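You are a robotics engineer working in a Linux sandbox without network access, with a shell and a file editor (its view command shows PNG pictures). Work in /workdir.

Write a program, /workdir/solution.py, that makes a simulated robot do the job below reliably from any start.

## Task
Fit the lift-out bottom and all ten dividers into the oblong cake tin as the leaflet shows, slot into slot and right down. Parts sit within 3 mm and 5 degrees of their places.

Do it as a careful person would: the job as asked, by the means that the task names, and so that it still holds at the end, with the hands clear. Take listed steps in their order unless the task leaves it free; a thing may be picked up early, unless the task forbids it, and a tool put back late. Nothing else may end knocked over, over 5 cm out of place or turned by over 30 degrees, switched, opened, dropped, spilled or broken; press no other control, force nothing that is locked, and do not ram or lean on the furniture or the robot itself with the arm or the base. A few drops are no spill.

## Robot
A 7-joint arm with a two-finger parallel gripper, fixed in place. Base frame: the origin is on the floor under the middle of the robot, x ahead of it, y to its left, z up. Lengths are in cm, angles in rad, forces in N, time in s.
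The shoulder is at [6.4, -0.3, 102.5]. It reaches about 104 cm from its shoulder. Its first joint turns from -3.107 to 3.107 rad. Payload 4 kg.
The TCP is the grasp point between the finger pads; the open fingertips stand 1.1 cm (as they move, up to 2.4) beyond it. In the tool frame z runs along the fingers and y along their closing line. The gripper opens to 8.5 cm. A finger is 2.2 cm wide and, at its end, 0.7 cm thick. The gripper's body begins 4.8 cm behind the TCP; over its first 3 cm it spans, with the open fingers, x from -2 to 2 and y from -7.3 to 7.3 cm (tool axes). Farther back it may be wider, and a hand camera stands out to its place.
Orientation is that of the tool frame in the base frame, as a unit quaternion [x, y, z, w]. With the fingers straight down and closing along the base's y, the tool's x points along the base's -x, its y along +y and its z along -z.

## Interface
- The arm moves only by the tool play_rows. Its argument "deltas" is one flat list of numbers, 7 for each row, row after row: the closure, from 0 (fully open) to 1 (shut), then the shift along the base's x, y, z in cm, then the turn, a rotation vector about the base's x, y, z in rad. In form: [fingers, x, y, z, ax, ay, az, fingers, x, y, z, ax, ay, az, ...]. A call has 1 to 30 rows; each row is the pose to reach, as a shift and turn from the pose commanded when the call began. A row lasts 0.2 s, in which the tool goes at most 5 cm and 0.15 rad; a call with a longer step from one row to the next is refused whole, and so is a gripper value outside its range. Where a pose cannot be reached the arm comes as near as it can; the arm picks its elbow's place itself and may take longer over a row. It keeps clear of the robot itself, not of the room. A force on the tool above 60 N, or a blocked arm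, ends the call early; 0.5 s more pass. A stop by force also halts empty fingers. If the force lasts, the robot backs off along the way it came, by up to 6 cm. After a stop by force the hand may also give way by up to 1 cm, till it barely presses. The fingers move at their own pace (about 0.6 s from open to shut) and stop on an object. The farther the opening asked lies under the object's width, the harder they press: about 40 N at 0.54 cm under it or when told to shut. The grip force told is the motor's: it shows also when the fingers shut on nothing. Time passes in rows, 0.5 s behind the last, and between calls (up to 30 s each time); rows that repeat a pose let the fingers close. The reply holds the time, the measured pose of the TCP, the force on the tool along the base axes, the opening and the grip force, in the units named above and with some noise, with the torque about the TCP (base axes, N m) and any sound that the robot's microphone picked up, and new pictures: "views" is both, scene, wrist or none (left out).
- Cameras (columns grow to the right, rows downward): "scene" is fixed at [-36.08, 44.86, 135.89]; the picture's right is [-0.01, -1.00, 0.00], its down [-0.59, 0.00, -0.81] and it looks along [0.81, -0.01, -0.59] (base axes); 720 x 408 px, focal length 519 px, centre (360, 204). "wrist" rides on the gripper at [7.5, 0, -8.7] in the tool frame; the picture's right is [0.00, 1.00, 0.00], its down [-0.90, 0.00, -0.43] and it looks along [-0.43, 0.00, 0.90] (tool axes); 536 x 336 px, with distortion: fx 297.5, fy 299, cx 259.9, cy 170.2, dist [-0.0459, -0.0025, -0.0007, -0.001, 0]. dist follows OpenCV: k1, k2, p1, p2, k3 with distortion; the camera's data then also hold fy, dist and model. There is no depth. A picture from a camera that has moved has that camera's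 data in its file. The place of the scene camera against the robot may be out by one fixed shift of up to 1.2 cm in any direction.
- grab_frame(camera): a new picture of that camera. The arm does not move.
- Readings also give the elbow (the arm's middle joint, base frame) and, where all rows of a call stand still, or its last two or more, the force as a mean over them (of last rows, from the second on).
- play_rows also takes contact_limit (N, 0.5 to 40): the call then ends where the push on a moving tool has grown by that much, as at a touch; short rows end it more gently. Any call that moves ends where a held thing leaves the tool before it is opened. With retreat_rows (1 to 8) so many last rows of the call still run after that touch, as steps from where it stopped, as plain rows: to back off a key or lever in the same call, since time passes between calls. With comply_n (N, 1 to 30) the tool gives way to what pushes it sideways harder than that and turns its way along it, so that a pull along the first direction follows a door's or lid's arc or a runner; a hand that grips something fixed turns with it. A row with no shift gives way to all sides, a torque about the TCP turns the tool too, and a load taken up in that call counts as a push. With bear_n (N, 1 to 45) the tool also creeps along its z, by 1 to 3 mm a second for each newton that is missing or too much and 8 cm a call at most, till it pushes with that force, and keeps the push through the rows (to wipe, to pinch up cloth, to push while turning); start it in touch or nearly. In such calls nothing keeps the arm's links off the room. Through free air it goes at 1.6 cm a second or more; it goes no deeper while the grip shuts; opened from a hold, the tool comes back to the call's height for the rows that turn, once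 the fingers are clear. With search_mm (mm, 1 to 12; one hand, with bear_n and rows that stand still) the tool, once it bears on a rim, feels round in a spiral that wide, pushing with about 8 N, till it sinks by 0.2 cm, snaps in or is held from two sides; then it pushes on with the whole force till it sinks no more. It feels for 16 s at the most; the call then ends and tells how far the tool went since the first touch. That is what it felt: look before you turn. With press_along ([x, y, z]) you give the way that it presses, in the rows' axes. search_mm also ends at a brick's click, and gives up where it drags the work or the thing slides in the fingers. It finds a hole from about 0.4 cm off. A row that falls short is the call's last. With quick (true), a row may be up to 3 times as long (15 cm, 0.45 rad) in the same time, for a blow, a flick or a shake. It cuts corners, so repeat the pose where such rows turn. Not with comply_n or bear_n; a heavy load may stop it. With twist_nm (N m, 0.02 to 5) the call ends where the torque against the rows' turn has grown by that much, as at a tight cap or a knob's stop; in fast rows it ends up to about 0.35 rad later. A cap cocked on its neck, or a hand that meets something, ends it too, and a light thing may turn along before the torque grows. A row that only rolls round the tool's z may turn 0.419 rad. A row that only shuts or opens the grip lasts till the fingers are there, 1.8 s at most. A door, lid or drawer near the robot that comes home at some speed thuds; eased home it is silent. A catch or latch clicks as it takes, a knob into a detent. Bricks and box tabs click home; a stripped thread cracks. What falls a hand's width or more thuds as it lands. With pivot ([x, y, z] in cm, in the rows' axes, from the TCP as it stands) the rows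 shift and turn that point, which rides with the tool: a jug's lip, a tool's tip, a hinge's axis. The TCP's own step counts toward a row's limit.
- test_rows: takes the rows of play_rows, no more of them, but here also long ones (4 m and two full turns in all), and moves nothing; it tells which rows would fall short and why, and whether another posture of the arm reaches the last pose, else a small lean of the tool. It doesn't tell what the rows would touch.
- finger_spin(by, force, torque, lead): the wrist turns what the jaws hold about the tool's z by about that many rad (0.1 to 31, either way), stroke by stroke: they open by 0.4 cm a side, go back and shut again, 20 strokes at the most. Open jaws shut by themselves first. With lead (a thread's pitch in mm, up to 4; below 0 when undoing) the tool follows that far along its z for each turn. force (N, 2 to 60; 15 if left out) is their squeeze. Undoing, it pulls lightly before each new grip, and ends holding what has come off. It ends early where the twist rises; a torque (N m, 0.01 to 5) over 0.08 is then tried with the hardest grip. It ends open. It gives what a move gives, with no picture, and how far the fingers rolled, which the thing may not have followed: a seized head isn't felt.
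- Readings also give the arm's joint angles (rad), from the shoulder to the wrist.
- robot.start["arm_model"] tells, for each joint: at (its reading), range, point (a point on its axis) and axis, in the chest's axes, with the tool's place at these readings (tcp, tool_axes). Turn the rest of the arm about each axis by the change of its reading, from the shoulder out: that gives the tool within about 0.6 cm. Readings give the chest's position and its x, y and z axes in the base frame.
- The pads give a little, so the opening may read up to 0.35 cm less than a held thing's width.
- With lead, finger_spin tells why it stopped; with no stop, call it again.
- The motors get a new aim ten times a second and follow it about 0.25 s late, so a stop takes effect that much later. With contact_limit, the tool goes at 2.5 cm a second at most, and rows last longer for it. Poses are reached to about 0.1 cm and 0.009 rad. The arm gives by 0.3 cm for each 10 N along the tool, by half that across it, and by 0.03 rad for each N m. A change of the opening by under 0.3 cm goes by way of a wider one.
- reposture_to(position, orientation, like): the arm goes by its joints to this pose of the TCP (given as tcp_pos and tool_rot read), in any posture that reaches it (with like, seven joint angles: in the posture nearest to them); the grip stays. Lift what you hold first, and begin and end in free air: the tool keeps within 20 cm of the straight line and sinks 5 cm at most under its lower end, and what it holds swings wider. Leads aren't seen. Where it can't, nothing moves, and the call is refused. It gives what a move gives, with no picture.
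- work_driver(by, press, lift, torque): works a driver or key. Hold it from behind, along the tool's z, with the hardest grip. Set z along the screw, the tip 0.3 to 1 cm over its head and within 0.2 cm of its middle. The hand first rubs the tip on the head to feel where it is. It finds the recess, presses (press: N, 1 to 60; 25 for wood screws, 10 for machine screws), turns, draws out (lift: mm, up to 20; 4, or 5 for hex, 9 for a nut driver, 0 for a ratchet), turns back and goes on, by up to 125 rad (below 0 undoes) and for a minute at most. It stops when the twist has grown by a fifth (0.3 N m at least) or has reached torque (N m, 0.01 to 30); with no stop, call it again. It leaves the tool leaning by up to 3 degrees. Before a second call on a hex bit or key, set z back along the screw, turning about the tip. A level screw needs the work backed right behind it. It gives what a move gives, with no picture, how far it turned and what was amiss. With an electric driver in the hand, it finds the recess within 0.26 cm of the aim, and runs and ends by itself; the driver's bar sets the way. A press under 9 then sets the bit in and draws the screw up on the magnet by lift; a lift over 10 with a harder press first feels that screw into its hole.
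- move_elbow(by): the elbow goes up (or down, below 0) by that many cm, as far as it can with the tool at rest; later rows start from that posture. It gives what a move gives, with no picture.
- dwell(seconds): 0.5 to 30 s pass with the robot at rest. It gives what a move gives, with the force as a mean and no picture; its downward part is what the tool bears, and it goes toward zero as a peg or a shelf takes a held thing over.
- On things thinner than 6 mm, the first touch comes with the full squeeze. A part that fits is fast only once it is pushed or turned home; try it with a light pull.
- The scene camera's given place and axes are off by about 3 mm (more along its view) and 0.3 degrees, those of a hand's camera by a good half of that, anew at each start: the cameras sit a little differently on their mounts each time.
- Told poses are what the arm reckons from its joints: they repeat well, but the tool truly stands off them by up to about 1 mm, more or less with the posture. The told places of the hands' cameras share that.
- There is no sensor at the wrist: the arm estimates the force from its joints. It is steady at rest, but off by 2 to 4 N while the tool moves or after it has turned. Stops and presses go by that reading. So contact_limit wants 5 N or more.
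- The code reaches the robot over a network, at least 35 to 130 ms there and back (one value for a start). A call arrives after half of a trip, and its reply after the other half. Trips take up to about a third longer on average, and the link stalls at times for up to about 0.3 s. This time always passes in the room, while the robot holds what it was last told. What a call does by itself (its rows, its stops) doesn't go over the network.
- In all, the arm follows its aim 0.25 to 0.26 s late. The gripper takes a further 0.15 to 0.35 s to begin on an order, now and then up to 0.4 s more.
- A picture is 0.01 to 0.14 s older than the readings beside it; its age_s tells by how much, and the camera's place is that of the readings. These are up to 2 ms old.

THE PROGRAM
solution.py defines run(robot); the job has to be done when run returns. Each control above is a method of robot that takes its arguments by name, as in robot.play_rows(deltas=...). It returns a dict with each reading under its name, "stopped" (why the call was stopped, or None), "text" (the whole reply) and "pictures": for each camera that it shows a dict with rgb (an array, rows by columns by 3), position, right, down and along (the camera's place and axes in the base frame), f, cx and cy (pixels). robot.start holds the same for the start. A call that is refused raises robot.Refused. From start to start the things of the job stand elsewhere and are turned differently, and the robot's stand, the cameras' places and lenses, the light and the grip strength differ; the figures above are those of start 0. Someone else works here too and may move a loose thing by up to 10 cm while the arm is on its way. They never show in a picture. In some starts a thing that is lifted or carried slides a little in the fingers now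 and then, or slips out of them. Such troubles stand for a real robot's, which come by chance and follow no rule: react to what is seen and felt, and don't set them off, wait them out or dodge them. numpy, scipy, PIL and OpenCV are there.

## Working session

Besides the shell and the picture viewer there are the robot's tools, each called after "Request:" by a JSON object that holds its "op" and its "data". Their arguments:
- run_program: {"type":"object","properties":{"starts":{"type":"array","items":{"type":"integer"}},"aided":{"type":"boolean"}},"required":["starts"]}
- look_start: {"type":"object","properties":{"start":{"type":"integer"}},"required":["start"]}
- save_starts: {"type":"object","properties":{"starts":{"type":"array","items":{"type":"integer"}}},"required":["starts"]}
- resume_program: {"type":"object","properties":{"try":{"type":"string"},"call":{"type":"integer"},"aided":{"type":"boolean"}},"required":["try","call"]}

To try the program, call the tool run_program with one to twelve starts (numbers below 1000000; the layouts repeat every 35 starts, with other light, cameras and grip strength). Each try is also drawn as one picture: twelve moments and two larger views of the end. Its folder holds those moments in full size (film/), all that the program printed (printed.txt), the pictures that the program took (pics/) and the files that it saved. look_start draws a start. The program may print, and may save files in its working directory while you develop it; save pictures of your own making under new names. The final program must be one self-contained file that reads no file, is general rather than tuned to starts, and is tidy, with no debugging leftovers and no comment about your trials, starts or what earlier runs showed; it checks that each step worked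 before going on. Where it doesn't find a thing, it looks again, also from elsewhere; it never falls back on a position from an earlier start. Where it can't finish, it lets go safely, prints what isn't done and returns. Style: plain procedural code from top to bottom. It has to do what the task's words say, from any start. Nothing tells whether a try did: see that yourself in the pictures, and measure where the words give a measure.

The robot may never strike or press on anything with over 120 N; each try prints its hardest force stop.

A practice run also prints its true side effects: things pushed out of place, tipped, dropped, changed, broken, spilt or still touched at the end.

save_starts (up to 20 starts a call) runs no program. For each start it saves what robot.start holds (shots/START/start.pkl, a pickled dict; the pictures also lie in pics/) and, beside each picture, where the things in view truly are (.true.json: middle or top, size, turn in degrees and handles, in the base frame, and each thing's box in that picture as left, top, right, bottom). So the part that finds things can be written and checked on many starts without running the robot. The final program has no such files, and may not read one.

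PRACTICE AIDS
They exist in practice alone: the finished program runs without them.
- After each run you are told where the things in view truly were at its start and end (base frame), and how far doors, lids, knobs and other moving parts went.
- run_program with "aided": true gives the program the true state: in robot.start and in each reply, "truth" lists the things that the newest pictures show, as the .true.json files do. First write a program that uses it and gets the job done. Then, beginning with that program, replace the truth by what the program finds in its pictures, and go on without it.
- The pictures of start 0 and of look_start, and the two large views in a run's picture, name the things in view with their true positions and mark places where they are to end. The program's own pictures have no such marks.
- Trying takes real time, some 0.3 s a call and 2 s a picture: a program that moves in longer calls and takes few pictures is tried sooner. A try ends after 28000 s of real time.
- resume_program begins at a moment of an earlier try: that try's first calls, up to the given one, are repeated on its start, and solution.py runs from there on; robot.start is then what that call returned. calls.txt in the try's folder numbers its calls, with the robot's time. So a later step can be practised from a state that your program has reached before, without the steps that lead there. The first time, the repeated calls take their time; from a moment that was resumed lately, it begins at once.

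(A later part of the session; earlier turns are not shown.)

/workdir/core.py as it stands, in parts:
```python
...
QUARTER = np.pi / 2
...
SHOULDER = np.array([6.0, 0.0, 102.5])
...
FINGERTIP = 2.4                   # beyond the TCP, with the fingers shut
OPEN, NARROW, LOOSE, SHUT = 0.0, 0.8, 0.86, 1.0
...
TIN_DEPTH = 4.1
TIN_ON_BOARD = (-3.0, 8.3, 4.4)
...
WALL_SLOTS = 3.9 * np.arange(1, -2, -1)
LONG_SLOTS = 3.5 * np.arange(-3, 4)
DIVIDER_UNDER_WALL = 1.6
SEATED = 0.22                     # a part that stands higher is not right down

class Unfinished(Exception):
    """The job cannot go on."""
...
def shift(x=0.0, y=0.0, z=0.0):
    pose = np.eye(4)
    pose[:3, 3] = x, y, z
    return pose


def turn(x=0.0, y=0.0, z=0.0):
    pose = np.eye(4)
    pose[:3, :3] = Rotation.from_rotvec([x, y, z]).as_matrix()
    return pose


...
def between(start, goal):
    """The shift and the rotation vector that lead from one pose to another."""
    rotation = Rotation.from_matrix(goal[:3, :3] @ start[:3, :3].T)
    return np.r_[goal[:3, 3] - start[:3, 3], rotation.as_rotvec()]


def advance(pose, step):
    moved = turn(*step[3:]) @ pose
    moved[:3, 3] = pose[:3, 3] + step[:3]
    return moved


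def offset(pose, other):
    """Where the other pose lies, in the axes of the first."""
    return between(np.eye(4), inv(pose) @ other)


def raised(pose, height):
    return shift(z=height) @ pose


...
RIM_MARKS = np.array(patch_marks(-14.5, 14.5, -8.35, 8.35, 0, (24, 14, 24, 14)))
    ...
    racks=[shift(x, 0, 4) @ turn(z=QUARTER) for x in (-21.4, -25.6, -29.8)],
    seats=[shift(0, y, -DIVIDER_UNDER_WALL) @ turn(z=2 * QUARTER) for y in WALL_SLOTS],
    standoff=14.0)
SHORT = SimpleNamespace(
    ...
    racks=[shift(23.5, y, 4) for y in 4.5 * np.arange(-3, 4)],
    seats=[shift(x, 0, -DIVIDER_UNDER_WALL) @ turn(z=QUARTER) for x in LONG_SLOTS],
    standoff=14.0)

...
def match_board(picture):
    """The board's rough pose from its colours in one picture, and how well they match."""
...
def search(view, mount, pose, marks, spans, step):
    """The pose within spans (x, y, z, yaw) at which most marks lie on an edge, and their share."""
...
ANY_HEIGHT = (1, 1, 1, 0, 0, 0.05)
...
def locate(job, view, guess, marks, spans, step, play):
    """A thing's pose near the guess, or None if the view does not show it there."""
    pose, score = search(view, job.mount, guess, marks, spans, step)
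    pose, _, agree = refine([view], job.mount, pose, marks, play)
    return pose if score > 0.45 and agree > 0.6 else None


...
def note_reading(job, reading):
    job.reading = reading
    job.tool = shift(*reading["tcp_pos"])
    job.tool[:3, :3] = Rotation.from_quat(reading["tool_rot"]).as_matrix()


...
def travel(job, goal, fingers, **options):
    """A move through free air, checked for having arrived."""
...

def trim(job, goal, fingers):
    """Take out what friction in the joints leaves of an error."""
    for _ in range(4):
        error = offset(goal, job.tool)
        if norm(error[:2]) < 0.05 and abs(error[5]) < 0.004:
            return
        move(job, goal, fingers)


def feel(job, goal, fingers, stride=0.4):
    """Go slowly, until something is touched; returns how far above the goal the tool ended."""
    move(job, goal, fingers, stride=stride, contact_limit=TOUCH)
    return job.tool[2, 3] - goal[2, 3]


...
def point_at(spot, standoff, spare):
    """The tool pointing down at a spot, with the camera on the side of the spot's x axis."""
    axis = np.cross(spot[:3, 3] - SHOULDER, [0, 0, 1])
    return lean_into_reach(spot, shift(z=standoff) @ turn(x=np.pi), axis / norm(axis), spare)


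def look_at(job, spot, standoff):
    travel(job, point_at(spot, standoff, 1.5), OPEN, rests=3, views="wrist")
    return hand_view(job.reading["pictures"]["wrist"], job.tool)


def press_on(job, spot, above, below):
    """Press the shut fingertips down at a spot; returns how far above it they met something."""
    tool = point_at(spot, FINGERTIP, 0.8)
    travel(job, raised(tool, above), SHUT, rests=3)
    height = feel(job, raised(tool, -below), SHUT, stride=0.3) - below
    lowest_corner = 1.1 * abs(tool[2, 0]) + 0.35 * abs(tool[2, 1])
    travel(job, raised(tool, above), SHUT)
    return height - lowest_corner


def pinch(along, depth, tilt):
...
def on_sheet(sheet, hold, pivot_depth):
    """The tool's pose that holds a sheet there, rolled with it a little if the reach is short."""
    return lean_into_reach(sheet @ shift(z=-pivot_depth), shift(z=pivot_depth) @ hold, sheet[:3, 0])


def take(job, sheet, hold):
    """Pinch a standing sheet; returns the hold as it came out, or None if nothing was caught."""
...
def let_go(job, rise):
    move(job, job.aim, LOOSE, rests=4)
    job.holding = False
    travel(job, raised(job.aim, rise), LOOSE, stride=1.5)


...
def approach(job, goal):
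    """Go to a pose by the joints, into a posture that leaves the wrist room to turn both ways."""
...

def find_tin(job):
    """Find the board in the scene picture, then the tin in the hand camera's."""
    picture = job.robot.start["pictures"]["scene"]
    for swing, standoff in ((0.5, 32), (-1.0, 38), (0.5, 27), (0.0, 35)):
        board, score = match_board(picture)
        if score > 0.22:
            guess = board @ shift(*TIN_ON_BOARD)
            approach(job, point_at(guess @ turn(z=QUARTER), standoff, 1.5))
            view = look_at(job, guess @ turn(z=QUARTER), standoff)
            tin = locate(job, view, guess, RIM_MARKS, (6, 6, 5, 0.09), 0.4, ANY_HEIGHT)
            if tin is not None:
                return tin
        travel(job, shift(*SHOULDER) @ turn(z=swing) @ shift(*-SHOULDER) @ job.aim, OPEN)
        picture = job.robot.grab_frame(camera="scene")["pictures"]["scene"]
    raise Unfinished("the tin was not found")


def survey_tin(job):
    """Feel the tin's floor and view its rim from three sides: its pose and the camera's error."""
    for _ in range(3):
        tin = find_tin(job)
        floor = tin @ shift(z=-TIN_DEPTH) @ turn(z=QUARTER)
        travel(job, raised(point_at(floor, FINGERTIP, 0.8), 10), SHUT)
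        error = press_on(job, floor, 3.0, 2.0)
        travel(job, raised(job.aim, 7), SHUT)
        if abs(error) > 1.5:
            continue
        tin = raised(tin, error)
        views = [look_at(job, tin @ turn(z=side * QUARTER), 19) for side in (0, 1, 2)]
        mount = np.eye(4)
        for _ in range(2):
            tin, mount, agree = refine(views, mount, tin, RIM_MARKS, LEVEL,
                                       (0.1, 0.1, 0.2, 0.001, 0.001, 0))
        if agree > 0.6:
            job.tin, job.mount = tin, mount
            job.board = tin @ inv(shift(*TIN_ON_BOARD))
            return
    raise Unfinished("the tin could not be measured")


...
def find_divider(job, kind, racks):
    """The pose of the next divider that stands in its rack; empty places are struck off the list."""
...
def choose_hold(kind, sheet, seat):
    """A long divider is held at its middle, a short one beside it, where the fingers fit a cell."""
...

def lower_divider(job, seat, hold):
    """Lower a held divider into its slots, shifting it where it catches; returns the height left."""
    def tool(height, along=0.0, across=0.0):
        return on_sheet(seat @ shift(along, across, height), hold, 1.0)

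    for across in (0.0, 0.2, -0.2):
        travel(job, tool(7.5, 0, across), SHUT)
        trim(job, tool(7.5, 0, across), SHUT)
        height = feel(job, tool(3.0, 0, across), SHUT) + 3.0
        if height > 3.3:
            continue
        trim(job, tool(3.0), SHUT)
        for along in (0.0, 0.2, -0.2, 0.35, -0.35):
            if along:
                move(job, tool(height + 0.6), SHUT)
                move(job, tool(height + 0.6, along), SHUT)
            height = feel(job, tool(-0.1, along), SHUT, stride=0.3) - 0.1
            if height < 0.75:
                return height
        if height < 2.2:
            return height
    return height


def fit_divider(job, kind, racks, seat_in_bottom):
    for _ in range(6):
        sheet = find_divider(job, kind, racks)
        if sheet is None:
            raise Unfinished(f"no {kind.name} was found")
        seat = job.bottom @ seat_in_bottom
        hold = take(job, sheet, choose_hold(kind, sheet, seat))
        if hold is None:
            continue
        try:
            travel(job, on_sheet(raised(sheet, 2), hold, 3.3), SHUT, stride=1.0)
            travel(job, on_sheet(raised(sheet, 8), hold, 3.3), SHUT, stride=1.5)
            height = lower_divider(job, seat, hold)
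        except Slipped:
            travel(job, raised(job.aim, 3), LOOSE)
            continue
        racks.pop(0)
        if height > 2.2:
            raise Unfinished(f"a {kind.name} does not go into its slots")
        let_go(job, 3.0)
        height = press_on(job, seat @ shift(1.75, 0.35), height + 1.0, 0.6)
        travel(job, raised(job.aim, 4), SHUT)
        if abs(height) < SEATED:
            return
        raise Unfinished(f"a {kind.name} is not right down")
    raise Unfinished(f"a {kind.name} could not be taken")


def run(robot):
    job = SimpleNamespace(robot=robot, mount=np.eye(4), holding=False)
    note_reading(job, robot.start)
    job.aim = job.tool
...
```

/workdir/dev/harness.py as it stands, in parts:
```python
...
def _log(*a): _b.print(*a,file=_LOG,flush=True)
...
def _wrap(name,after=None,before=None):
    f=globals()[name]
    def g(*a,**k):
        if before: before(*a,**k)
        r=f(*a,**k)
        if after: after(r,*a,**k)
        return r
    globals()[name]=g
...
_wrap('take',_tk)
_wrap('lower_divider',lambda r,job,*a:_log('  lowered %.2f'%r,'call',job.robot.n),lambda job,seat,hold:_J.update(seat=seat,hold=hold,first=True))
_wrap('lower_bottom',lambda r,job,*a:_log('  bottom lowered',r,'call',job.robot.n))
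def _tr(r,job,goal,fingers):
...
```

```bash
cd /workdir && cat runs/012_start0/log.txt; echo; head -16 runs/012_start27/log.txt; echo; grep -v '^    \.' runs/012_start24/log.txt; tail -22 runs/012_start24/log.txt
```

```text
STAND -8 61.5
  board [ 0.58 -1.04 73.00 -0.00] 0.40
    . 2 11.2 [ -1.86   4.72 109.28] e [-0.02  0.02 -0.01] [ 0 -4  1] F [ 3 -1  1] op 8.5 
  locate 76 [-3.15  8.27 78.59 -0.10] score 1.00 agree 1.00
    . 3 13.9 [-3.10  8.23 86.87] e [ 0.05 -0.04 -0.02] [-4  6  0] F [ 4 -1  1] op 0.0 
    . 4 15.5 [-3.13  8.25 79.90] e [ 0.02 -0.02  0.01] [-4  0 -2] F [ 3 -2  1] op 0.0 
    . 5 18.8 [-3.17  8.37 76.91] e [-0.02  0.10  2.02] [ 2 -1 -2] F [ 0 -1 -1] op 0.0 stopped in row 14: the force on the tool changed b
    . 6 19.8 [-3.15  8.14 79.89] e [-0.00 -0.13 -0.00] [ 2 -1 -2] F [1 0 1] op 0.0 
  press 0.02 call 6
    . 7 21.1 [-3.14  8.19 86.86] e [ 0.01 -0.01 -0.03] [ 1  0 -1] F [ 1 -2  0] op 0.0 
    . 8 24.7 [-3.12  7.98 97.62] e [-0.02 -0.07  0.01] [2 1 6] F [0 0 0] op 8.5 
    . 9 28.3 [-3.12  8.12 97.58] e [-0.02  0.07 -0.03] [-2  0  0] F [ 0 -2 -1] op 8.5 
    . 10 31.9 [-3.03  8.05 97.61] e [0.07 0.00 0.00] [-2 -1  1] F [-1  0  0] op 8.5 
TIN [-3.09  8.30 78.61 -0.09] agree 0.89 mount [ 0.05  0.06 -0.14 -0.11 -0.11  0.00]
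    . 11 35.5 [ -3.14  -2.06 110.00] e [-0.04 -0.06 -0.01] [ 2 -1  4] F [1 1 0] op 8.5 
    . 12 38.5 [ -3.10 -10.02  94.02] e [ 0.01 -0.02  0.01] [-3 -3 -4] F [ 0  0 -1] op 8.5 
  locate 80 [ -3.08 -10.04  80.01  -0.17] score 0.94 agree 0.86
    . 13 40.2 [ 10.75 -10.19  85.06] e [-0.02  0.04 -0.05] [-2 -2  2] F [1 0 0] op 1.68 
    . 14 43.4 [ 10.74 -10.18  79.10] e [-0.02  0.05 -0.01] [-2 -2  2] F [0 0 0] op 1.68 
    . 15 44.4 [ 10.81 -10.28  79.12] e [ 0.04 -0.06  0.01] [4 4 2] F [ 0  0 -1] op 1.68 
    . 16 45.4 [ 10.79 -10.26  79.12] e [ 0.02 -0.04  0.01] [ 0 -1 -7] F [-1  0 -2] op 1.68 
    . 17 46.4 [ 10.79 -10.22  79.12] e [0.02 0.00 0.01] [1 1 4] F [-1  0 -2] op 1.68 
    . 18 47.3 [ 10.79 -10.21  79.13] e [0.02 0.01 0.02] [ 3  0 -7] F [-2  0 -2] op 1.68 
    . 19 49.1 [ 10.81 -10.21  79.13] e [0.04 0.01 0.02] [3 0 2] F [-1 -1  1] op 0.2 
  take [ 10.77 -10.08  80.01  -0.17] [ 0.01 -0.02  0.00] call 19 ff 34.2
    . 20 51.7 [ 10.71 -10.24  87.59] e [-0.06 -0.03 -0.04] [-1 -2 -2] F [ 0 -1 -4] op 0.2 
    . 21 54.9 [11.08  7.76 87.98] e [ 0.06  0.03 -0.01] [-4 -1  2] F [ 0  0 -4] op 0.2 
    . 22 55.9 [10.96  7.75 87.99] e [-0.06  0.02  0.00] [-1  0  3] F [ 0 -1 -5] op 0.2 
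    . 23 56.8 [10.96  7.76 87.99] e [-0.05  0.03  0.00] [-1  0  3] F [ 0 -1 -5] op 0.2 
    . 24 57.8 [11.03  7.70 87.99] e [ 0.02 -0.03  0.00] [-1  0  3] F [-1  0 -4] op 0.2 
    . 25 60.2 [11.07  7.75 85.68] e [ 0.06  0.02 -0.01] [-2 -1 -6] F [ 0  0 -2] op 0.2 
    . 26 61.2 [11.03  7.68 85.61] e [ 0.01 -0.04  0.02] [5 4 0] F [ 0 -1 -3] op 0.2 
    . 27 62.5 [11.01  8.06 84.81] e [-0.02  0.02 -0.00] [0 3 1] F [ 0  1 -4] op 0.2 
    . 28 63.9 [10.43  8.16 84.49] e [-0.04  0.06  0.07] [ 3 -4 -1] F [ 0  0 -3] op 0.2 
    . 29 65.9 [10.60  8.08 82.90] e [ 0.03 -0.06 -0.03] [-4 -1 -3] F [ 1 -1 -4] op 0.2 
    . 30 67.9 [10.63  8.18 81.37] e [-0.01  0.04 -0.01] [1 1 7] F [-1 -1 -3] op 0.2 
  bottom lowered True call 30
    . 31 69.6 [10.63  8.18 81.36] e [-0.00  0.01 -0.01] [0 0 3] F [-1  0  0] op 1.21 
    . 32 71.4 [10.57  8.15 87.41] e [-0.06 -0.02  0.04] [0 0 1] F [-1  0  0] op 1.21 
    . 33 73.4 [-3.09  9.05 93.55] e [-0.01 -0.05 -0.06] [-1  3 -4] F [ 0 -1  0] op 8.5 
  locate 48 [-3.10  8.33 80.31 -0.16] score 0.95 agree 0.96
    . 34 75.8 [-23.52   0.05  92.20] e [-0.02  0.03 -0.01] [ 0  0 -4] F [-1  1  0] op 8.5 
  locate 64 [-21.53  -0.04  78.21  -0.16] score 0.78 agree 1.00
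    . 35 77.5 [-21.54  -0.03  84.58] e [-0.00  0.01 -0.03] [-1 -2 -3] F [-1  0  0] op 1.72 
    . 36 80.7 [-21.51  -0.04  78.60] e [ 0.02  0.00 -0.01] [-1 -2 -3] F [ 1 -1  1] op 1.72 
    . 37 82.5 [-21.49  -0.05  78.62] e [ 0.04 -0.01  0.01] [-2 -4  3] F [2 0 1] op 0.2 
  take [-21.53  -0.04  78.21  -0.16] [ 0.00  0.01 -0.00] call 37 ff 34.3
    . 38 83.7 [-21.51  -0.07  80.65] e [ 0.02 -0.03  0.05] [4 3 6] F [ 0  0 -2] op 0.2 
    . 39 85.2 [-21.53   0.02  86.66] e [0.00 0.06 0.06] [ 4  3 -5] F [-1 -1 -1] op 0.2 
    . 40 88.5 [-3.05 12.21 86.57] e [ 0.04 -0.02 -0.03] [-1 -2  2] F [-3  1  0] op 0.2 
  HELD (array([-0.14,  0.06, -0.00]), 0.0, 0) bottom [-2.96  8.29 77.40] -45.0 seen [-3.10  8.33 80.31 -0.16]
    . 42 91.8 [-3.13 12.18 82.08] e [-0.04 -0.05 -0.02] [-1 -2  2] F [ 1  2 -1] op 0.2 
    . 43 92.8 [-3.12 12.19 82.10] e [-0.04 -0.04 -0.00] [-1 -2  2] F [ 1  1 -1] op 0.2 
    . 44 93.7 [-3.11 12.23 82.08] e [-0.02  0.00 -0.02] [-1 -2 -4] F [ 0  1 -1] op 0.2 
    . 45 94.7 [-3.12 12.22 82.10] e [-0.03 -0.00 -0.00] [-1 -2 -4] F [ 0  1 -1] op 0.2 
    . 46 95.7 [-3.02 12.27 82.08] e [ 0.06  0.04 -0.02] [ 5  5 -2] F [ 1  1 -1] op 0.2 
    . 47 98.7 [-3.04 12.29 79.11] e [0.05 0.06 0.11] [4 0 4] F [0 0 1] op 0.2 
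  lowered 0.01 call 47
    . 48 100.7 [-3.12 12.20 79.02] e [-0.06 -0.06 -0.05] [2 0 2] F [ 0 -1  1] op 1.21 
    . 49 102.0 [-3.12 12.27 82.03] e [-0.02  0.04 -0.01] [1 0 1] F [ 1 -1 -1] op 1.21 
    . 50 103.4 [-4.82 11.89 82.12] e [0.02 0.01 0.00] [-2 -5  2] F [ 1 -2  0] op 0.0 
    . 51 105.4 [-4.83 11.97 81.02] e [0.01 0.09 0.51] [ 4  6 -7] F [ 1 -1  7] op 0.0 
    . 52 106.4 [-4.84 11.81 81.79] e [-0.00 -0.07 -0.33] [-4  0  2] F [0 1 0] op 0.0 
  press -0.09 call 52
    . 53 107.6 [-4.83 11.86 85.77] e [ 0.01  0.02 -0.15] [-2  0  1] F [-1  1  0] op 0.0 
    . 54 111.2 [-3.07  9.04 93.60] e [ 0.01 -0.06 -0.01] [-3  3  2] F [2 0 2] op 8.46 
  locate 48 [-3.13  8.33 80.31 -0.28] score 0.94 agree 0.91
    . 55 113.8 [-27.48  -0.24  92.18] e [-0.01  0.05 -0.02] [-4 -2 -2] F [ 2 -1  0] op 8.46 
  locate 64 [-25.66  -0.05  78.21  -0.14] score 0.82 agree 1.00
    . 56 115.5 [-25.63  -0.09  84.57] e [ 0.03 -0.04 -0.04] [-1 -2 -2] F [ 2 -1  1] op 1.72 
    . 57 118.7 [-25.64  -0.05  78.62] e [0.03 0.00 0.01] [-3 -1 -2] F [-1  1  1] op 1.72 
    . 58 120.4 [-25.64  -0.05  78.64] e [0.03 0.00 0.03] [ 5  2 -2] F [0 2 0] op 0.2 
  take [-25.66  -0.05  78.21  -0.14] [ 0.00 -0.01 -0.00] call 58 ff 33.4
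    . 59 121.6 [-25.73  -0.05  80.56] e [-0.07 -0.01 -0.06] [ 1 -4 -2] F [-1  1 -2] op 0.2 
    . 60 123.4 [-25.67  -0.05  86.60] e [-0.00 -0.00 -0.02] [-1 -3 -2] F [-1  1  0] op 0.2 
    . 61 126.6 [-3.11  8.37 86.62] e [ 0.02  0.04 -0.00] [-5  5  0] F [-4  1 -1] op 0.2 
  HELD (array([-0.14, -0.00, -0.00]), 0.0, 0) bottom [-3.03  8.36 77.40] -45.0 seen [-3.13  8.33 80.31 -0.28]
    . 63 129.8 [-3.13  8.32 82.12] e [ 0.00 -0.01 -0.00] [-2  2  4] F [ 1  2 -1] op 0.2 
    . 64 130.8 [-3.14  8.32 82.16] e [-0.01 -0.01  0.04] [-2  2  4] F [ 1  2 -1] op 0.2 
    . 65 131.8 [-3.14  8.32 82.15] e [-0.01 -0.01  0.03] [-2  2  4] F [ 2  2 -1] op 0.2 
    . 66 132.8 [-3.16  8.32 82.14] e [-0.02 -0.01  0.02] [ 5 -4 -2] F [ 1  1 -1] op 0.2 
    . 67 135.8 [-3.14  8.38 79.16] e [-0.01  0.05  0.14] [-2  6 -2] F [1 0 3] op 0.2 
  lowered 0.04 call 67
    . 68 137.7 [-3.14  8.33 79.01] e [ 0.00 -0.03 -0.09] [ 1 -6 -1] F [0 0 0] op 1.21 
    . 69 139.1 [-3.11  8.27 82.01] e [ 0.03 -0.07 -0.04] [ 0 -2  0] F [0 0 0] op 1.21 
    . 70 140.5 [-4.86  8.01 82.12] e [ 0.03  0.02 -0.03] [ 0 -4 -2] F [ 1 -1  0] op 0.0 
    . 71 142.5 [-4.89  8.07 81.04] e [-0.01  0.08  0.53] [ 1 -2  0] F [ 0 -2  6] op 0.0 
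    . 72 143.4 [-4.88  7.90 81.79] e [-0.00 -0.09 -0.36] [ 0 -4 -3] F [-1  2  0] op 0.0 
  press -0.07 call 72
    . 73 144.6 [-4.91  7.97 85.84] e [-0.03  0.03 -0.09] [1 1 0] F [-1  0 -1] op 0.0 
    . 74 148.2 [-3.07  9.08 93.52] e [ 0.01 -0.01 -0.09] [6 0 2] F [ 1  0 -1] op 8.46 
  locate 48 [-3.12  8.31 80.31 -0.33] score 0.93 agree 0.91
    . 75 151.0 [-31.19  -0.87  92.18] e [ 0.01 -0.00  0.02] [0 1 1] F [ 0 -1  0] op 8.46 
  locate 64 [-29.90  -0.03  78.21  -0.11] score 0.80 agree 1.00
    . 76 152.7 [-29.88  -0.00  84.59] e [ 0.02  0.03 -0.02] [3 1 2] F [0 0 0] op 1.76 
    . 77 155.9 [-29.92  -0.05  78.59] e [-0.01 -0.02 -0.02] [3 3 2] F [1 0 1] op 1.76 
    . 78 157.7 [-29.91  -0.03  78.61] e [-0.01 -0.00  0.00] [-3 -3  2] F [ 0 -1  1] op 0.2 
  take [-29.90  -0.03  78.21  -0.11] [-0.02  0.02  0.00] call 78 ff 33.3
    . 79 158.9 [-29.87  -0.05  80.53] e [ 0.04  0.01 -0.06] [ 0  3 -6] F [ 1  0 -2] op 0.2 
    . 80 160.7 [-29.91  -0.09  86.65] e [-0.01 -0.04  0.06] [-4 -2  2] F [1 0 1] op 0.2 
    . 81 163.8 [-3.12  4.39 86.58] e [ 0.00 -0.02 -0.01] [-4  1 -5] F [-2  1 -1] op 0.2 
    . 82 164.8 [-3.13  4.40 86.63] e [-0.01 -0.01  0.04] [-4  1  5] F [-2  1  0] op 0.2 
    . 83 165.8 [-3.09  4.42 86.58] e [ 0.02  0.01 -0.01] [ 4  3 -4] F [-1  1  0] op 0.2 
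  HELD (array([-0.14, -0.06, -0.00]), 0.0, 0) bottom [-3.03  8.36 77.40] -45.0 seen [-3.12  8.31 80.31 -0.33]
    . 85 169.1 [-3.17  4.45 82.09] e [-0.05  0.04 -0.00] [ 3  0 -1] F [ 0  0 -1] op 0.2 
    . 86 170.1 [-3.09  4.40 82.12] e [ 0.03 -0.01  0.03] [ 5  1 -1] F [ 0  1 -1] op 0.2 
    . 87 172.8 [-3.13  4.42 80.08] e [-0.01  0.01  1.09] [-1  5 -1] F [1 0 0] op 0.2 stopped in row 11: the force on the tool changed b
    . 88 173.7 [-3.07  4.40 80.61] e [ 0.05 -0.01 -0.07] [ 0 -8  1] F [ 0  0 -2] op 0.2 
    . 89 174.7 [-3.36  4.40 80.70] e [-0.05 -0.02  0.02] [-1 -6  1] F [ 0  0 -2] op 0.2 
    . 90 176.4 [-3.33  4.41 80.10] e [-0.02 -0.00  1.11] [7 6 1] F [-1  0  1] op 0.2 stopped in row 6: the force on the tool changed by
    . 91 177.4 [-3.17  4.32 80.64] e [-0.05 -0.09 -0.06] [-4 -3 -1] F [-2  0  0] op 0.2 
    . 92 178.4 [-2.95  4.40 80.71] e [-0.04 -0.01  0.01] [-4 -5  1] F [-4  0  0] op 0.2 
    . 93 180.1 [-2.76  4.51 80.08] e [0.16 0.10 1.09] [-3  0  3] F [ 1 -1  1] op 0.2 stopped in row 6: the force on the tool changed by
    . 94 181.1 [-3.20  4.30 80.67] e [-0.08 -0.11 -0.01] [ 3  0 -1] F [ 2  0 -2] op 0.2 
    . 95 182.1 [-3.41  4.44 80.70] e [0.06 0.03 0.02] [ 4 -2 -1] F [5 0 0] op 0.2 
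    . 96 183.8 [-3.38  4.42 80.09] e [0.08 0.00 1.10] [ 4 -2  1] F [ 1  0 -1] op 0.2 stopped in row 6: the force on the tool changed by
    . 97 184.8 [-3.25  4.38 80.67] e [-0.13 -0.03 -0.02] [-5  8  1] F [-2  0  0] op 0.2 
    . 98 185.8 [-2.95  4.35 80.68] e [-0.19 -0.06 -0.01] [-3 -2  3] F [-5  0  1] op 0.2 
    . 99 187.6 [-2.78  4.49 80.08] e [-0.01  0.08  1.09] [-4 -3  3] F [-1  0  1] op 0.2 stopped in row 6: the force on the tool changed by
  lowered 0.99 call 99
    . 100 189.6 [-2.78  4.42 80.09] e [-0.01 -0.06  0.01] [ 3 -1 -8] F [ 1 -1 -1] op 1.21 
    . 101 190.9 [-2.76  4.41 83.10] e [ 0.03 -0.04  0.01] [ 1  0 -3] F [ 0  1 -2] op 1.21 
    . 102 192.3 [-4.88  4.01 83.08] e [ 0.01 -0.06 -0.02] [4 6 3] F [ 0  0 -2] op 0.0 
    . 103 194.2 [-4.88  4.13 82.24] e [0.01 0.06 1.73] [-2 -1  3] F [ 1 -1  2] op 0.0 stopped in row 7: the force on the tool changed by
    . 104 195.2 [-4.96  4.01 83.04] e [-0.07 -0.06 -0.06] [-2 -1  3] F [1 0 1] op 0.0 
  press 1.13 call 104
    . 105 196.4 [-4.91  4.02 87.03] e [ 0.02 -0.02 -0.03] [-1  0  1] F [1 0 0] op 0.0 
END cpu 5 [('li', 77.4, 0), ('lo', 76.7, 0), ('lo', 77.7, 4), ('sh', 76.2, 0)]

STAND 7 66.5
  board [-0.64 -2.86 73.00 -0.00] 0.36
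    . 2 11.4 [ -3.62   2.03 109.24] e [-0.03 -0.02  0.02] [ 0 -2 -1] F [3 0 4] op 8.52 
  locate 76 None score 0.71 agree 0.50
    . 3 14.6 [-34.40  -6.25 109.15] e [-0.07 -0.01 -0.08] [-1 -2  2] F [2 0 4] op 8.52 
  board [-0.64 -2.86 73.00 -0.00] 0.37
    . 6 20.6 [ -3.58  -0.30 114.92] e [-0.02  0.01 -0.04] [1 2 1] F [3 0 4] op 8.52 
  locate 76 [-2.07  8.02 75.62  0.32] score 0.72 agree 0.78
    . 7 23.7 [-2.04  8.02 83.90] e [ 0.03  0.00 -0.02] [ 2 -5 -3] F [2 2 4] op 0.0 
    . 8 25.3 [-2.08  8.06 76.95] e [-0.01  0.04  0.03] [-4  2 -2] F [1 0 4] op 0.0 
    . 9 26.7 [-2.06  8.16 76.85] e [0.01 0.15 4.93] [ 1  2 -2] F [-1  0  0] op 0.0 stopped in row 4: the force on the tool changed by
    . 10 27.7 [-2.10  7.85 76.88] e [-0.03 -0.17 -0.04] [ 1  2 -2] F [-1  2 -1] op 0.0 
  press 2.93 call 10
    . 11 28.8 [-2.07  7.91 83.86] e [ 0.02 -0.01 -0.04] [-3 -7  7] F [ 0  1 -2] op 0.0 
  board [-0.64 -2.86 73.00 -0.00] 0.36
    . 13 34.1 [ -3.55   2.08 109.17] e [ 0.04  0.02 -0.05] [ 0 -2 -3] F [-1  1  0] op 8.52 

STAND 7 51.5
  board [-0.64 -0.59 73.00 -0.00] 0.51
  locate 76 [-3.14  8.25 78.93  0.07] score 0.99 agree 0.97
  press -0.32 call 6
TIN [-3.07  8.20 78.61  0.09] agree 0.97 mount [-0.23  0.06  0.16  0.07  0.61 -0.00]
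  locate 80 [ -0.18 -11.33  80.01   0.40] score 0.91 agree 0.84
  take [ 13.67 -11.23  80.01   0.40] [-0.01 -0.06 -0.00] call 15 ff 27.5
  bottom lowered True call 24
  locate 48 [-3.08  8.10 80.31  0.19] score 0.94 agree 0.87
  locate 64 [-21.46  -0.07  78.21  -0.11] score 0.78 agree 0.85
  take [-21.46  -0.07  78.21  -0.11] [-0.01  0.02  0.00] call 31 ff 27.4
  HELD (array([-0.07, -0.01, -0.00]), 0.0, 1) bottom [-3.04  8.18 77.40] 135.0 seen [-3.08  8.10 80.31  0.19]
  lowered 0.01 call 38
  press -0.11 call 43
  locate 48 [-3.06  8.10 80.31  0.19] score 0.92 agree 0.89
  locate 64 [-25.62  -0.10  78.21   0.11] score 0.78 agree 0.81
  take [-25.62  -0.10  78.21   0.11] [-0.01  0.05  0.00] call 49 ff 27.1
  HELD (array([-0.14,  0.00, -0.00]), 0.0, 0) bottom [-3.04  8.18 77.40] 135.0 seen [-3.06  8.10 80.31  0.19]
  lowered -0.01 call 56
  press -0.05 call 61
  locate 48 [-3.13  8.07 80.31  0.21] score 0.90 agree 0.87
  locate 64 [-29.87  -0.07  78.21  -0.13] score 0.78 agree 0.85
  take [-29.87  -0.07  78.21  -0.13] [0.04 0.06 0.00] call 67 ff 26.6
  HELD (array([-0.21, -0.13, -0.10]), 0.0, 0) bottom [-3.04  8.18 77.40] 135.0 seen [-3.13  8.07 80.31  0.21]
  lowered 1.09 call 87
  press 1.13 call 92
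END cpu 5 [('li', 77.4, 0), ('lo', 76.7, 0), ('lo', 77.7, 4), ('sh', 76.2, 0)]
    . 75 165.1 [-3.09  4.18 80.12] e [0.06 0.01 1.17] [ 8 -1  2] F [ 1  3 -1] op 0.22 stopped in row 10: the force on the tool changed b
    . 76 166.1 [-3.20  4.15 80.75] e [-0.04 -0.02  0.03] [ 1 -4  2] F [ 0  2 -3] op 0.22 
    . 77 167.1 [-3.31  4.18 80.71] e [ 0.04  0.01 -0.01] [-5  4 -7] F [ 0  1 -4] op 0.22 
    . 78 168.7 [-3.33  4.21 80.15] e [0.02 0.04 1.20] [-3  0 -6] F [ 0 -1  2] op 0.22 stopped in row 5: the force on the tool changed by
    . 79 169.7 [-3.11  4.12 80.75] e [ 0.04 -0.05  0.00] [-2  1  4] F [0 0 0] op 0.22 
    . 80 170.7 [-3.01  4.16 80.71] e [-0.06 -0.01 -0.04] [-3  0  4] F [ 0  1 -1] op 0.22 
    . 81 172.1 [-2.98  4.24 80.13] e [-0.03  0.07  1.18] [-3  0  4] F [-1  0  2] op 0.22 stopped in row 4: the force on the tool changed by
    . 82 173.1 [-3.14  4.08 80.74] e [ 0.01 -0.09  0.01] [ 8  5 -4] F [-2  0  0] op 0.22 
    . 83 174.1 [-3.37  4.15 80.76] e [ 0.14 -0.02  0.03] [-2 -3 -6] F [ 3 -2  2] op 0.22 
    . 84 175.8 [-3.36  4.17 80.14] e [ 0.14 -0.00  1.19] [ 1 -4 -2] F [2 1 0] op 0.22 stopped in row 5: the force on the tool changed by
    . 85 176.8 [-3.32  4.17 80.72] e [-0.17 -0.00 -0.02] [2 7 5] F [-1  0 -1] op 0.22 
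    . 86 177.8 [-2.82  4.14 80.71] e [-0.02 -0.03 -0.03] [-3  0 -2] F [-1  2  0] op 0.22 
    . 87 179.5 [-2.81  4.21 80.14] e [-0.01  0.03  1.19] [-3 -2  0] F [ 0 -1 -1] op 0.22 stopped in row 5: the force on the tool changed by
  lowered 1.09 call 87
    . 88 181.5 [-2.90  4.18 80.15] e [-0.08 -0.03  0.01] [0 0 0] F [ 0 -1 -2] op 1.19 
    . 89 182.9 [-2.84  4.17 83.10] e [ 0.03 -0.02 -0.05] [ 3 -1  0] F [ 2 -1 -3] op 1.19 
    . 90 184.4 [-4.81  3.78 83.22] e [ 0.06 -0.03  0.02] [0 0 0] F [ 1 -1 -1] op 0.0 
    . 91 186.3 [-4.84  3.85 82.24] e [0.02 0.03 1.73] [0 0 0] F [0 0 2] op 0.0 stopped in row 7: the force on the tool changed by
    . 92 187.3 [-4.96  3.70 83.17] e [-0.09 -0.11 -0.03] [0 0 0] F [-1  1 -1] op 0.0 
  press 1.13 call 92
    . 93 188.6 [-4.95  3.73 87.16] e [-0.03 -0.02 -0.02] [0 0 0] F [-1  1  0] op 0.0 
END cpu 5 [('li', 77.4, 0), ('lo', 76.7, 0), ('lo', 77.7, 4), ('sh', 76.2, 0)]
```

```bash
cd /workdir && python3 - <<'E'
import re
s=open('core.py').read()
def rep(a,b):
    global s
    assert s.count(a)==1,(s.count(a),a)
    s=s.replace(a,b)
def func(name,new):
    global s
    m=re.search(r'^def %s\(.*?(?=^\S)'%name,s.replace('\n\n\n','\n\n\n'),re.S|re.M)
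    i=s.index('def %s('%name); j=s.index('\n\n\n',i) if '\n\n\n' in s[i:] else len(s)
    s=s[:i]+new.strip('\n')+s[j:]
func('move','''
def move(job, goal, fingers, stride=4.0, rests=1, sway=np.zeros(3), **options):
    """One straight move, swaying to and fro if asked. The arm's aim is tracked from the readings."""
    step = between(job.aim, goal)
    count = int(max(norm(step[:3]) / stride, norm(step[3:]) / 0.14)) + 1
    count = min(count, 30 - rests)
    rows = np.outer(np.minimum(np.arange(1, count + rests + 1) / count, 1), step)
    rows[:count - 1, :3] += np.outer(np.sin(np.arange(1, count) * np.pi / 3), sway)
    rows = np.c_[np.full(len(rows), fingers), rows]
    note_reading(job, job.robot.play_rows(deltas=rows.ravel().tolist(), **options))
    if job.reading["stopped"]:
        job.aim = job.tool
    elif "contact_limit" in options:
        job.aim = goal
    else:
        job.aim = advance(goal, 0.6 * between(goal, job.tool))
    if job.holding and fingers == SHUT and job.reading["opening"] < 0.08:
        job.holding = False
        raise Slipped
''')
func('trim','''
def trim(job, goal, fingers):
    """Take out what friction in the joints leaves of an error."""
    for _ in range(3):
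        error = offset(goal, job.tool)
        if norm(error[:2]) < 0.06 and abs(error[5]) < 0.0045:
            return
        move(job, goal, fingers)
''')
func('press_on','''
def press_on(job, spot, above, below):
    """Press the shut fingertips down at a spot; returns how far above it they met something."""
    tool = point_at(spot, FINGERTIP, 0.8)
    travel(job, raised(tool, above), SHUT, rests=3)
    height = feel(job, raised(tool, -below), SHUT, stride=0.35) - below
    lowest_corner = 1.1 * abs(tool[2, 0]) + 0.35 * abs(tool[2, 1])
    travel(job, raised(tool, above + 3), SHUT, stride=2.0)
    return height - lowest_corner
''')
func('find_tin','''
def find_tin(job):
    """Find the board in the scene picture, then the tin in the hand camera's."""
    picture = job.robot.start["pictures"]["scene"]
    for swing, standoff in ((0.5, 32), (-1.0, 38), (0.5, 27), (0.0, 35)):
        board, score = match_board(picture)
        if score > 0.22:
            tin = board @ shift(*TIN_ON_BOARD)
            spot = tin @ shift(y=6) @ turn(z=QUARTER)
            approach(job, point_at(spot, standoff, 1.5))
            tin, _ = search(look_at(job, spot, standoff), job.mount, tin, RIM_MARKS, (6, 6, 5, 0.09), 0.4)
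            view = look_at(job, tin @ shift(y=2) @ turn(z=QUARTER), 22)
            tin = locate(job, view, tin, RIM_MARKS, (1.5, 1.5, 2, 0.04), 0.25, ANY_HEIGHT)
            if tin is not None:
                return tin
        travel(job, shift(*SHOULDER) @ turn(z=swing) @ shift(*-SHOULDER) @ job.aim, OPEN)
        picture = job.robot.grab_frame(camera="scene")["pictures"]["scene"]
    raise Unfinished("the tin was not found")
''')
rep('''        floor = tin @ shift(z=-TIN_DEPTH) @ turn(z=QUARTER)
        travel(job, raised(point_at(floor, FINGERTIP, 0.8), 10), SHUT)
        error = press_on(job, floor, 3.0, 2.0)
        travel(job, raised(job.aim, 7), SHUT)
''','''        error = press_on(job, tin @ shift(z=-TIN_DEPTH) @ turn(z=QUARTER), 7.0, 2.0)
''')
func('lower_divider','''
def lower_divider(job, kind, seat, hold):
    """Lower a held divider, swaying lengthwise where its corners enter; returns the height left."""
    def tool(height):
        return on_sheet(raised(seat, height), hold, 1.0)

    travel(job, tool(CARRY), SHUT)
    trim(job, tool(CARRY), SHUT)
    if feel(job, tool(kind.entry + 0.9), SHUT) < 0.3:
        move(job, tool(kind.entry - 0.6), SHUT, stride=0.05, sway=0.27 * seat[:3, 0], contact_limit=14)
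    return feel(job, tool(-0.15), SHUT, stride=0.3) - 0.15


def level_divider(job, seat, hold):
    """Stand a held divider on the bare board, which levels it; returns the hold as it then is."""
    spot = job.board @ shift(-3, -10, 4) @ turn(z=offset(job.board, seat)[5])
    travel(job, on_sheet(raised(seat, CARRY + 1), hold, 1.0), SHUT, stride=1.0)
    travel(job, raised(spot, CARRY + 1.5) @ hold, SHUT)
    travel(job, raised(spot, 3.5) @ hold, SHUT, stride=2.0)
    move(job, raised(spot, -1.5) @ hold, SHUT, stride=0.3, contact_limit=12)
    hold = raised(hold, job.tool[2, 3] - (spot @ hold)[2, 3])
    travel(job, raised(spot, CARRY + 1.5) @ hold, SHUT, stride=1.5)
    return hold


def insert_divider(job, kind, seat, hold):
    """Work a held divider down into its slots; True if it went in."""
    for along, across in ((0, 0), (0, 0), (0.2, 0.15), (-0.2, -0.15), (0.2, -0.15), (-0.2, 0.15)):
        if lower_divider(job, kind, seat @ shift(along, across), hold) < 0.75:
            return True
        hold = level_divider(job, seat, hold)
    return False
''')
func('fit_divider','''
def fit_divider(job, kind, racks, seat_in_bottom):
    sheet = None
    for _ in range(6):
        seat = job.bottom @ seat_in_bottom
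        seat = seat @ shift(offset(seat, job.tin)[0] / 2)
        if sheet is None:
            sheet = find_divider(job, kind, racks)
        if sheet is None:
            raise Unfinished(f"no {kind.name} was found")
        hold = take(job, sheet, choose_hold(kind, sheet, seat))
        if hold is None:
            sheet = None
            continue
        try:
            travel(job, on_sheet(raised(sheet, 2), hold, 3.3), SHUT, stride=1.0)
            travel(job, on_sheet(raised(sheet, 8), hold, 3.3), SHUT, stride=1.5)
            if not insert_divider(job, kind, seat, hold):
                raise Unfinished(f"a {kind.name} does not go into its slots")
        except Slipped:
            travel(job, raised(job.aim, 3), LOOSE)
            sheet = None
            continue
        let_go(job, 3.5)
        height = press_on(job, seat @ shift(1.75, 0.35), 2.0, 1.0)
        if abs(height) < SEATED:
            racks.pop(0)
            return
        sheet = raised(seat, height)
    raise Unfinished(f"a {kind.name} could not be fitted")
''')
rep("SEATED = 0.22 ","CARRY = 7.5                       # a divider is carried this high over its seat\nSEATED = 0.22 ")
rep("""for y in WALL_SLOTS],
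    standoff=14.0)""","""for y in WALL_SLOTS],
    entry=2.0, standoff=14.0)""")
rep("""for x in LONG_SLOTS],
    standoff=14.0)""","""for x in LONG_SLOTS],
    entry=3.9, standoff=14.0)""")
open('core.py','w').write(s)
h=open('dev/harness.py').read()
h=h.replace("lambda job,seat,hold:_J.update","lambda job,kind,seat,hold:_J.update")
h=h.replace("_wrap('lower_bottom'","_wrap('level_divider',lambda r,job,seat,hold:_log('  LEVELLED dz %.2f'%(r[2,3]-hold[2,3]),'call',job.robot.n))\n_wrap('lower_bottom'")
open('dev/harness.py','w').write(h)
E
cat core.py dev/harness.py > solution.py && python3 -c "import solution" && rm -f log.txt
```

```text
(no output)
```

Request:
{"op": "run_program", "data": {"starts": [0,24,27,10,17,9], "aided": true}}

```text
start 0: the program ran to its end; ended at 589 s after 263 calls; force stops 0; side effects: none; picture: runs/013_start0/film.png
truly, at the start (base frame, cm): lift-out bottom middle [28.6, 44.2, 77.1], turned -45.0 degrees; long divider middle [16.8, 70.2, 76.2], turned 45.0 degrees; long divider middle [19.7, 67.2, 76.2], turned 45.0 degrees; long divider middle [22.7, 64.3, 76.2], turned 45.0 degrees; short divider middle [44.9, 23.0, 76.2], turned -45.0 degrees; short divider middle [48.1, 26.2, 76.2], turned -45.0 degrees; short divider middle [51.3, 29.3, 76.2], turned -45.0 degrees; short divider middle [54.4, 32.5, 76.2], turned -45.0 degrees; short divider middle [57.6, 35.7, 76.2], turned -45.0 degrees; short divider middle [60.8, 38.9, 76.2], turned -45.0 degrees; short divider middle [64.0, 42.1, 76.2], turned -45.0 degrees; divider board middle [37.8, 49.1, 74.3], turned -45.0 degrees; oblong cake tin middle [41.6, 57.1, 76.4], turned -45.0 degrees
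truly, at the end (base frame, cm): lift-out bottom middle [41.8, 57.1, 77.4], turned -45.0 degrees; long divider middle [39.0, 54.4, 76.7], turned 135.0 degrees; long divider middle [41.7, 57.1, 76.7], turned 135.0 degrees; long divider middle [44.5, 59.9, 76.7], turned 135.0 degrees; short divider middle [34.3, 64.5, 76.7], turned 45.0 degrees; short divider middle [36.8, 62.0, 76.7], turned 45.0 degrees; short divider middle [39.3, 59.6, 76.7], turned 45.0 degrees; short divider middle [41.8, 57.2, 76.7], turned 45.0 degrees; short divider middle [44.3, 54.6, 76.7], turned 45.0 degrees; short divider middle [46.7, 52.2, 76.7], turned 45.0 degrees; short divider middle [49.2, 49.7, 76.7], turned 45.0 degrees; oblong cake tin middle [41.7, 57.1, 76.4], turned -45.0 degrees; divider board middle [37.8, 49.1, 74.3], turned -45.0 degrees; leaflet middle [54.5, 79.0, 86.3], turned -38.0 degrees
The bottom and all ten dividers are in the tin.

start 24: the program ran to its end; ended at 642 s after 278 calls; force stops 0; side effects: none; picture: runs/013_start24/film.png
truly, at the start (base frame, cm): lift-out bottom middle [33.4, 23.6, 77.1], turned 135.0 degrees; long divider middle [20.3, 52.5, 76.2], turned 45.0 degrees; long divider middle [23.3, 49.6, 76.2], turned 45.0 degrees; long divider middle [26.2, 46.6, 76.2], turned 45.0 degrees; short divider middle [48.4, 5.3, 76.2], turned -45.0 degrees; short divider middle [51.6, 8.5, 76.2], turned -45.0 degrees; short divider middle [54.8, 11.7, 76.2], turned -45.0 degrees; short divider middle [58.0, 14.8, 76.2], turned -45.0 degrees; short divider middle [61.2, 18.0, 76.2], turned -45.0 degrees; short divider middle [64.3, 21.2, 76.2], turned -45.0 degrees; short divider middle [67.5, 24.4, 76.2], turned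 -45.0 degrees; folded maroon t-shirt middle [74.8, 0.8, 76.1], turned -44.0 degrees
truly, at the end (base frame, cm): lift-out bottom middle [45.1, 39.4, 77.4], turned 135.0 degrees; long divider middle [42.4, 36.8, 76.7], turned 135.0 degrees; long divider middle [45.1, 39.5, 76.7], turned 135.0 degrees; long divider middle [47.9, 42.3, 76.7], turned 135.0 degrees; short divider middle [37.6, 46.9, 76.7], turned 45.0 degrees; short divider middle [40.1, 44.5, 76.7], turned 45.0 degrees; short divider middle [42.7, 42.0, 76.7], turned 46.0 degrees; short divider middle [45.2, 39.5, 76.7], turned 46.0 degrees; short divider middle [47.6, 37.1, 76.7], turned 45.0 degrees; short divider middle [50.1, 34.6, 76.7], turned 45.0 degrees; short divider middle [52.6, 32.2, 76.7], turned 45.0 degrees; oblong cake tin middle [45.2, 39.4, 76.4], turned -45.0 degrees; divider board middle [41.4, 31.5, 74.3], turned -45.0 degrees; leaflet middle [59.7, 64.2, 86.3], turned -44.0 degrees
The bottom and all ten dividers are in the tin.

start 27: the program ran to its end; ended at 479 s after 217 calls; force stops 0; side effects: long divider is still touched; picture: runs/013_start27/film.png
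truly, at the start (base frame, cm): lift-out bottom middle [42.8, 37.1, 77.1], turned -45.0 degrees; long divider middle [30.9, 63.1, 76.2], turned 45.0 degrees; long divider middle [33.9, 60.2, 76.2], turned 45.0 degrees; long divider middle [36.8, 57.2, 76.2], turned 45.0 degrees; short divider middle [59.0, 15.9, 76.2], turned -45.0 degrees; short divider middle [62.2, 19.1, 76.2], turned -45.0 degrees; short divider middle [65.4, 22.3, 76.2], turned -45.0 degrees; short divider middle [68.6, 25.5, 76.2], turned -45.0 degrees; short divider middle [71.8, 28.6, 76.2], turned -45.0 degrees; short divider middle [75.0, 31.8, 76.2], turned -45.0 degrees; short divider middle [78.1, 35.0, 76.2], turned -45.0 degrees; divider board middle [52.0, 42.1, 74.3], turned -45.0 degrees
truly, at the end (base frame, cm): lift-out bottom middle [55.3, 50.2, 79.4], turned -45.0 degrees; long divider middle [30.9, 63.1, 76.2], turned 45.0 degrees; long divider middle [42.9, 36.9, 85.2], turned 135.0 degrees; long divider middle [58.0, 52.9, 78.7], turned 135.0 degrees; short divider middle [59.0, 15.9, 76.2], turned -45.0 degrees; short divider middle [62.2, 19.1, 76.2], turned -45.0 degrees; short divider middle [65.4, 22.3, 76.2], turned -45.0 degrees; short divider middle [68.6, 25.5, 76.2], turned -45.0 degrees; short divider middle [71.8, 28.6, 76.2], turned -45.0 degrees; short divider middle [78.1, 35.0, 76.2], turned -45.0 degrees; divider board middle [52.0, 42.1, 74.3], turned -45.0 degrees; oblong cake tin middle [55.6, 50.1, 76.4], turned -45.0 degrees; leaflet middle [70.2, 69.2, 86.3], turned -47.0 degrees
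Not finished: a long divider does not go into its slots.

start 10: the program ran to its end; ended at 154 s after 62 calls; force stops 0; side effects: none; picture: runs/013_start10/film.png
truly, at the start (base frame, cm): lift-out bottom middle [32.2, 33.6, 77.1], turned -45.0 degrees; long divider middle [20.3, 59.6, 76.2], turned 45.0 degrees; long divider middle [23.3, 56.6, 76.2], turned 45.0 degrees; long divider middle [26.2, 53.7, 76.2], turned 45.0 degrees; short divider middle [48.4, 12.4, 76.2], turned -45.0 degrees; short divider middle [51.6, 15.6, 76.2], turned -45.0 degrees; short divider middle [54.8, 18.7, 76.2], turned -45.0 degrees; short divider middle [58.0, 21.9, 76.2], turned -45.0 degrees; short divider middle [61.2, 25.1, 76.2], turned -45.0 degrees; short divider middle [64.3, 28.3, 76.2], turned -45.0 degrees; short divider middle [67.5, 31.5, 76.2], turned -45.0 degrees; divider board middle [41.4, 38.5, 74.3], turned -45.0 degrees
truly, at the end (base frame, cm): lift-out bottom middle [33.1, 34.7, 77.7], turned -43.0 degrees; long divider middle [20.3, 59.6, 76.2], turned 45.0 degrees; long divider middle [23.3, 56.6, 76.2], turned 45.0 degrees; long divider middle [26.2, 53.7, 76.2], turned 45.0 degrees; short divider middle [48.4, 12.4, 76.2], turned -45.0 degrees; short divider middle [51.6, 15.6, 76.2], turned -45.0 degrees; short divider middle [54.8, 18.7, 76.2], turned -45.0 degrees; short divider middle [58.0, 21.9, 76.2], turned -45.0 degrees; short divider middle [64.3, 28.3, 76.2], turned -45.0 degrees; short divider middle [67.5, 31.5, 76.2], turned -45.0 degrees; divider board middle [41.4, 38.5, 74.3], turned -45.0 degrees; oblong cake tin middle [45.2, 47.7, 77.4], turned -42.0 degrees; leaflet middle [61.0, 66.4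, 86.3], turned -53.0 degrees
Not finished: the bottom does not lie in the tin.

start 17: the program ran to its end; ended at 247 s after 99 calls; force stops 0; side effects: long divider is still touched; picture: runs/013_start17/film.png
truly, at the start (base frame, cm): lift-out bottom middle [42.8, 30.1, 77.1], turned -45.0 degrees; long divider middle [30.9, 56.1, 76.2], turned 45.0 degrees; long divider middle [33.9, 53.1, 76.2], turned 45.0 degrees; long divider middle [36.8, 50.1, 76.2], turned 45.0 degrees; short divider middle [59.0, 8.8, 76.2], turned -45.0 degrees; short divider middle [62.2, 12.0, 76.2], turned -45.0 degrees; short divider middle [65.4, 15.2, 76.2], turned -45.0 degrees; short divider middle [68.6, 18.4, 76.2], turned -45.0 degrees; short divider middle [71.8, 21.6, 76.2], turned -45.0 degrees; short divider middle [75.0, 24.7, 76.2], turned -45.0 degrees; short divider middle [78.1, 27.9, 76.2], turned -45.0 degrees; divider board middle [52.0, 35.0, 74.3], turned -45.0 degrees; oblong cake tin middle [55.7, 43.0, 76.4], turned -45.0 degrees
truly, at the end (base frame, cm): lift-out bottom middle [39.8, 27.3, 85.8], turned -43.0 degrees; long divider middle [30.9, 56.1, 76.2], turned 45.0 degrees; long divider middle [33.9, 53.1, 76.2], turned 45.0 degrees; long divider middle [42.8, 30.1, 86.1], turned 136.0 degrees; short divider middle [59.0, 8.8, 76.2], turned -45.0 degrees; short divider middle [62.2, 12.0, 76.2], turned -45.0 degrees; short divider middle [65.4, 15.2, 76.2], turned -45.0 degrees; short divider middle [68.6, 18.4, 76.2], turned -45.0 degrees; short divider middle [71.8, 21.6, 76.2], turned -45.0 degrees; short divider middle [75.0, 24.7, 76.2], turned -45.0 degrees; short divider middle [78.1, 27.9, 76.2],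 turned -45.0 degrees; divider board middle [52.0, 35.0, 74.3], turned -45.0 degrees; oblong cake tin middle [55.7, 43.0, 76.4], turned -44.0 degrees; leaflet middle [72.4, 60.4, 86.3], turned -36.0 degrees
Not finished: a long divider does not go into its slots.

start 9: the program ran to its end; ended at 523 s after 227 calls; force stops 0; side effects: none; picture: runs/013_start9/film.png
truly, at the start (base frame, cm): lift-out bottom middle [32.2, 40.7, 77.1], turned -45.0 degrees; long divider middle [20.3, 66.7, 76.2], turned 45.0 degrees; long divider middle [23.3, 63.7, 76.2], turned 45.0 degrees; long divider middle [26.2, 60.7, 76.2], turned 45.0 degrees; short divider middle [48.4, 19.4, 76.2], turned -45.0 degrees; short divider middle [51.6, 22.6, 76.2], turned -45.0 degrees; short divider middle [54.8, 25.8, 76.2], turned -45.0 degrees; short divider middle [58.0, 29.0, 76.2], turned -45.0 degrees; short divider middle [61.2, 32.2, 76.2], turned -45.0 degrees; short divider middle [64.3, 35.4, 76.2], turned -45.0 degrees; short divider middle [67.5, 38.5, 76.2], turned -45.0 degrees; divider board middle [41.4, 45.6, 74.3], turned -45.0 degrees; oblong cake tin middle [45.1, 53.6, 76.4], turned -45.0 degrees
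truly, at the end (base frame, cm): lift-out bottom middle [45.2, 53.6, 77.4], turned -45.0 degrees; long divider middle [42.4, 50.9, 76.7], turned 135.0 degrees; long divider middle [45.2, 53.6, 76.7], turned 135.0 degrees; long divider middle [47.9, 56.4, 76.7], turned 135.0 degrees; short divider middle [37.8, 61.1, 76.7], turned 45.0 degrees; short divider middle [40.3, 58.6, 76.7], turned 45.0 degrees; short divider middle [42.7, 56.1, 76.7], turned 44.0 degrees; short divider middle [45.2, 53.6, 76.7], turned 45.0 degrees; short divider middle [47.7, 51.1, 76.7], turned 45.0 degrees; short divider middle [50.1, 48.7, 76.7], turned 44.0 degrees; short divider middle [52.6, 46.1, 76.7], turned 45.0 degrees; oblong cake tin middle [45.2, 53.6, 76.4], turned -45.0 degrees; divider board middle [41.4, 45.6, 74.3], turned -45.0 degrees; leaflet middle [68.1, 70.0, 86.3], turned -48.0 degrees
The bottom and all ten dividers are in the tin.
```

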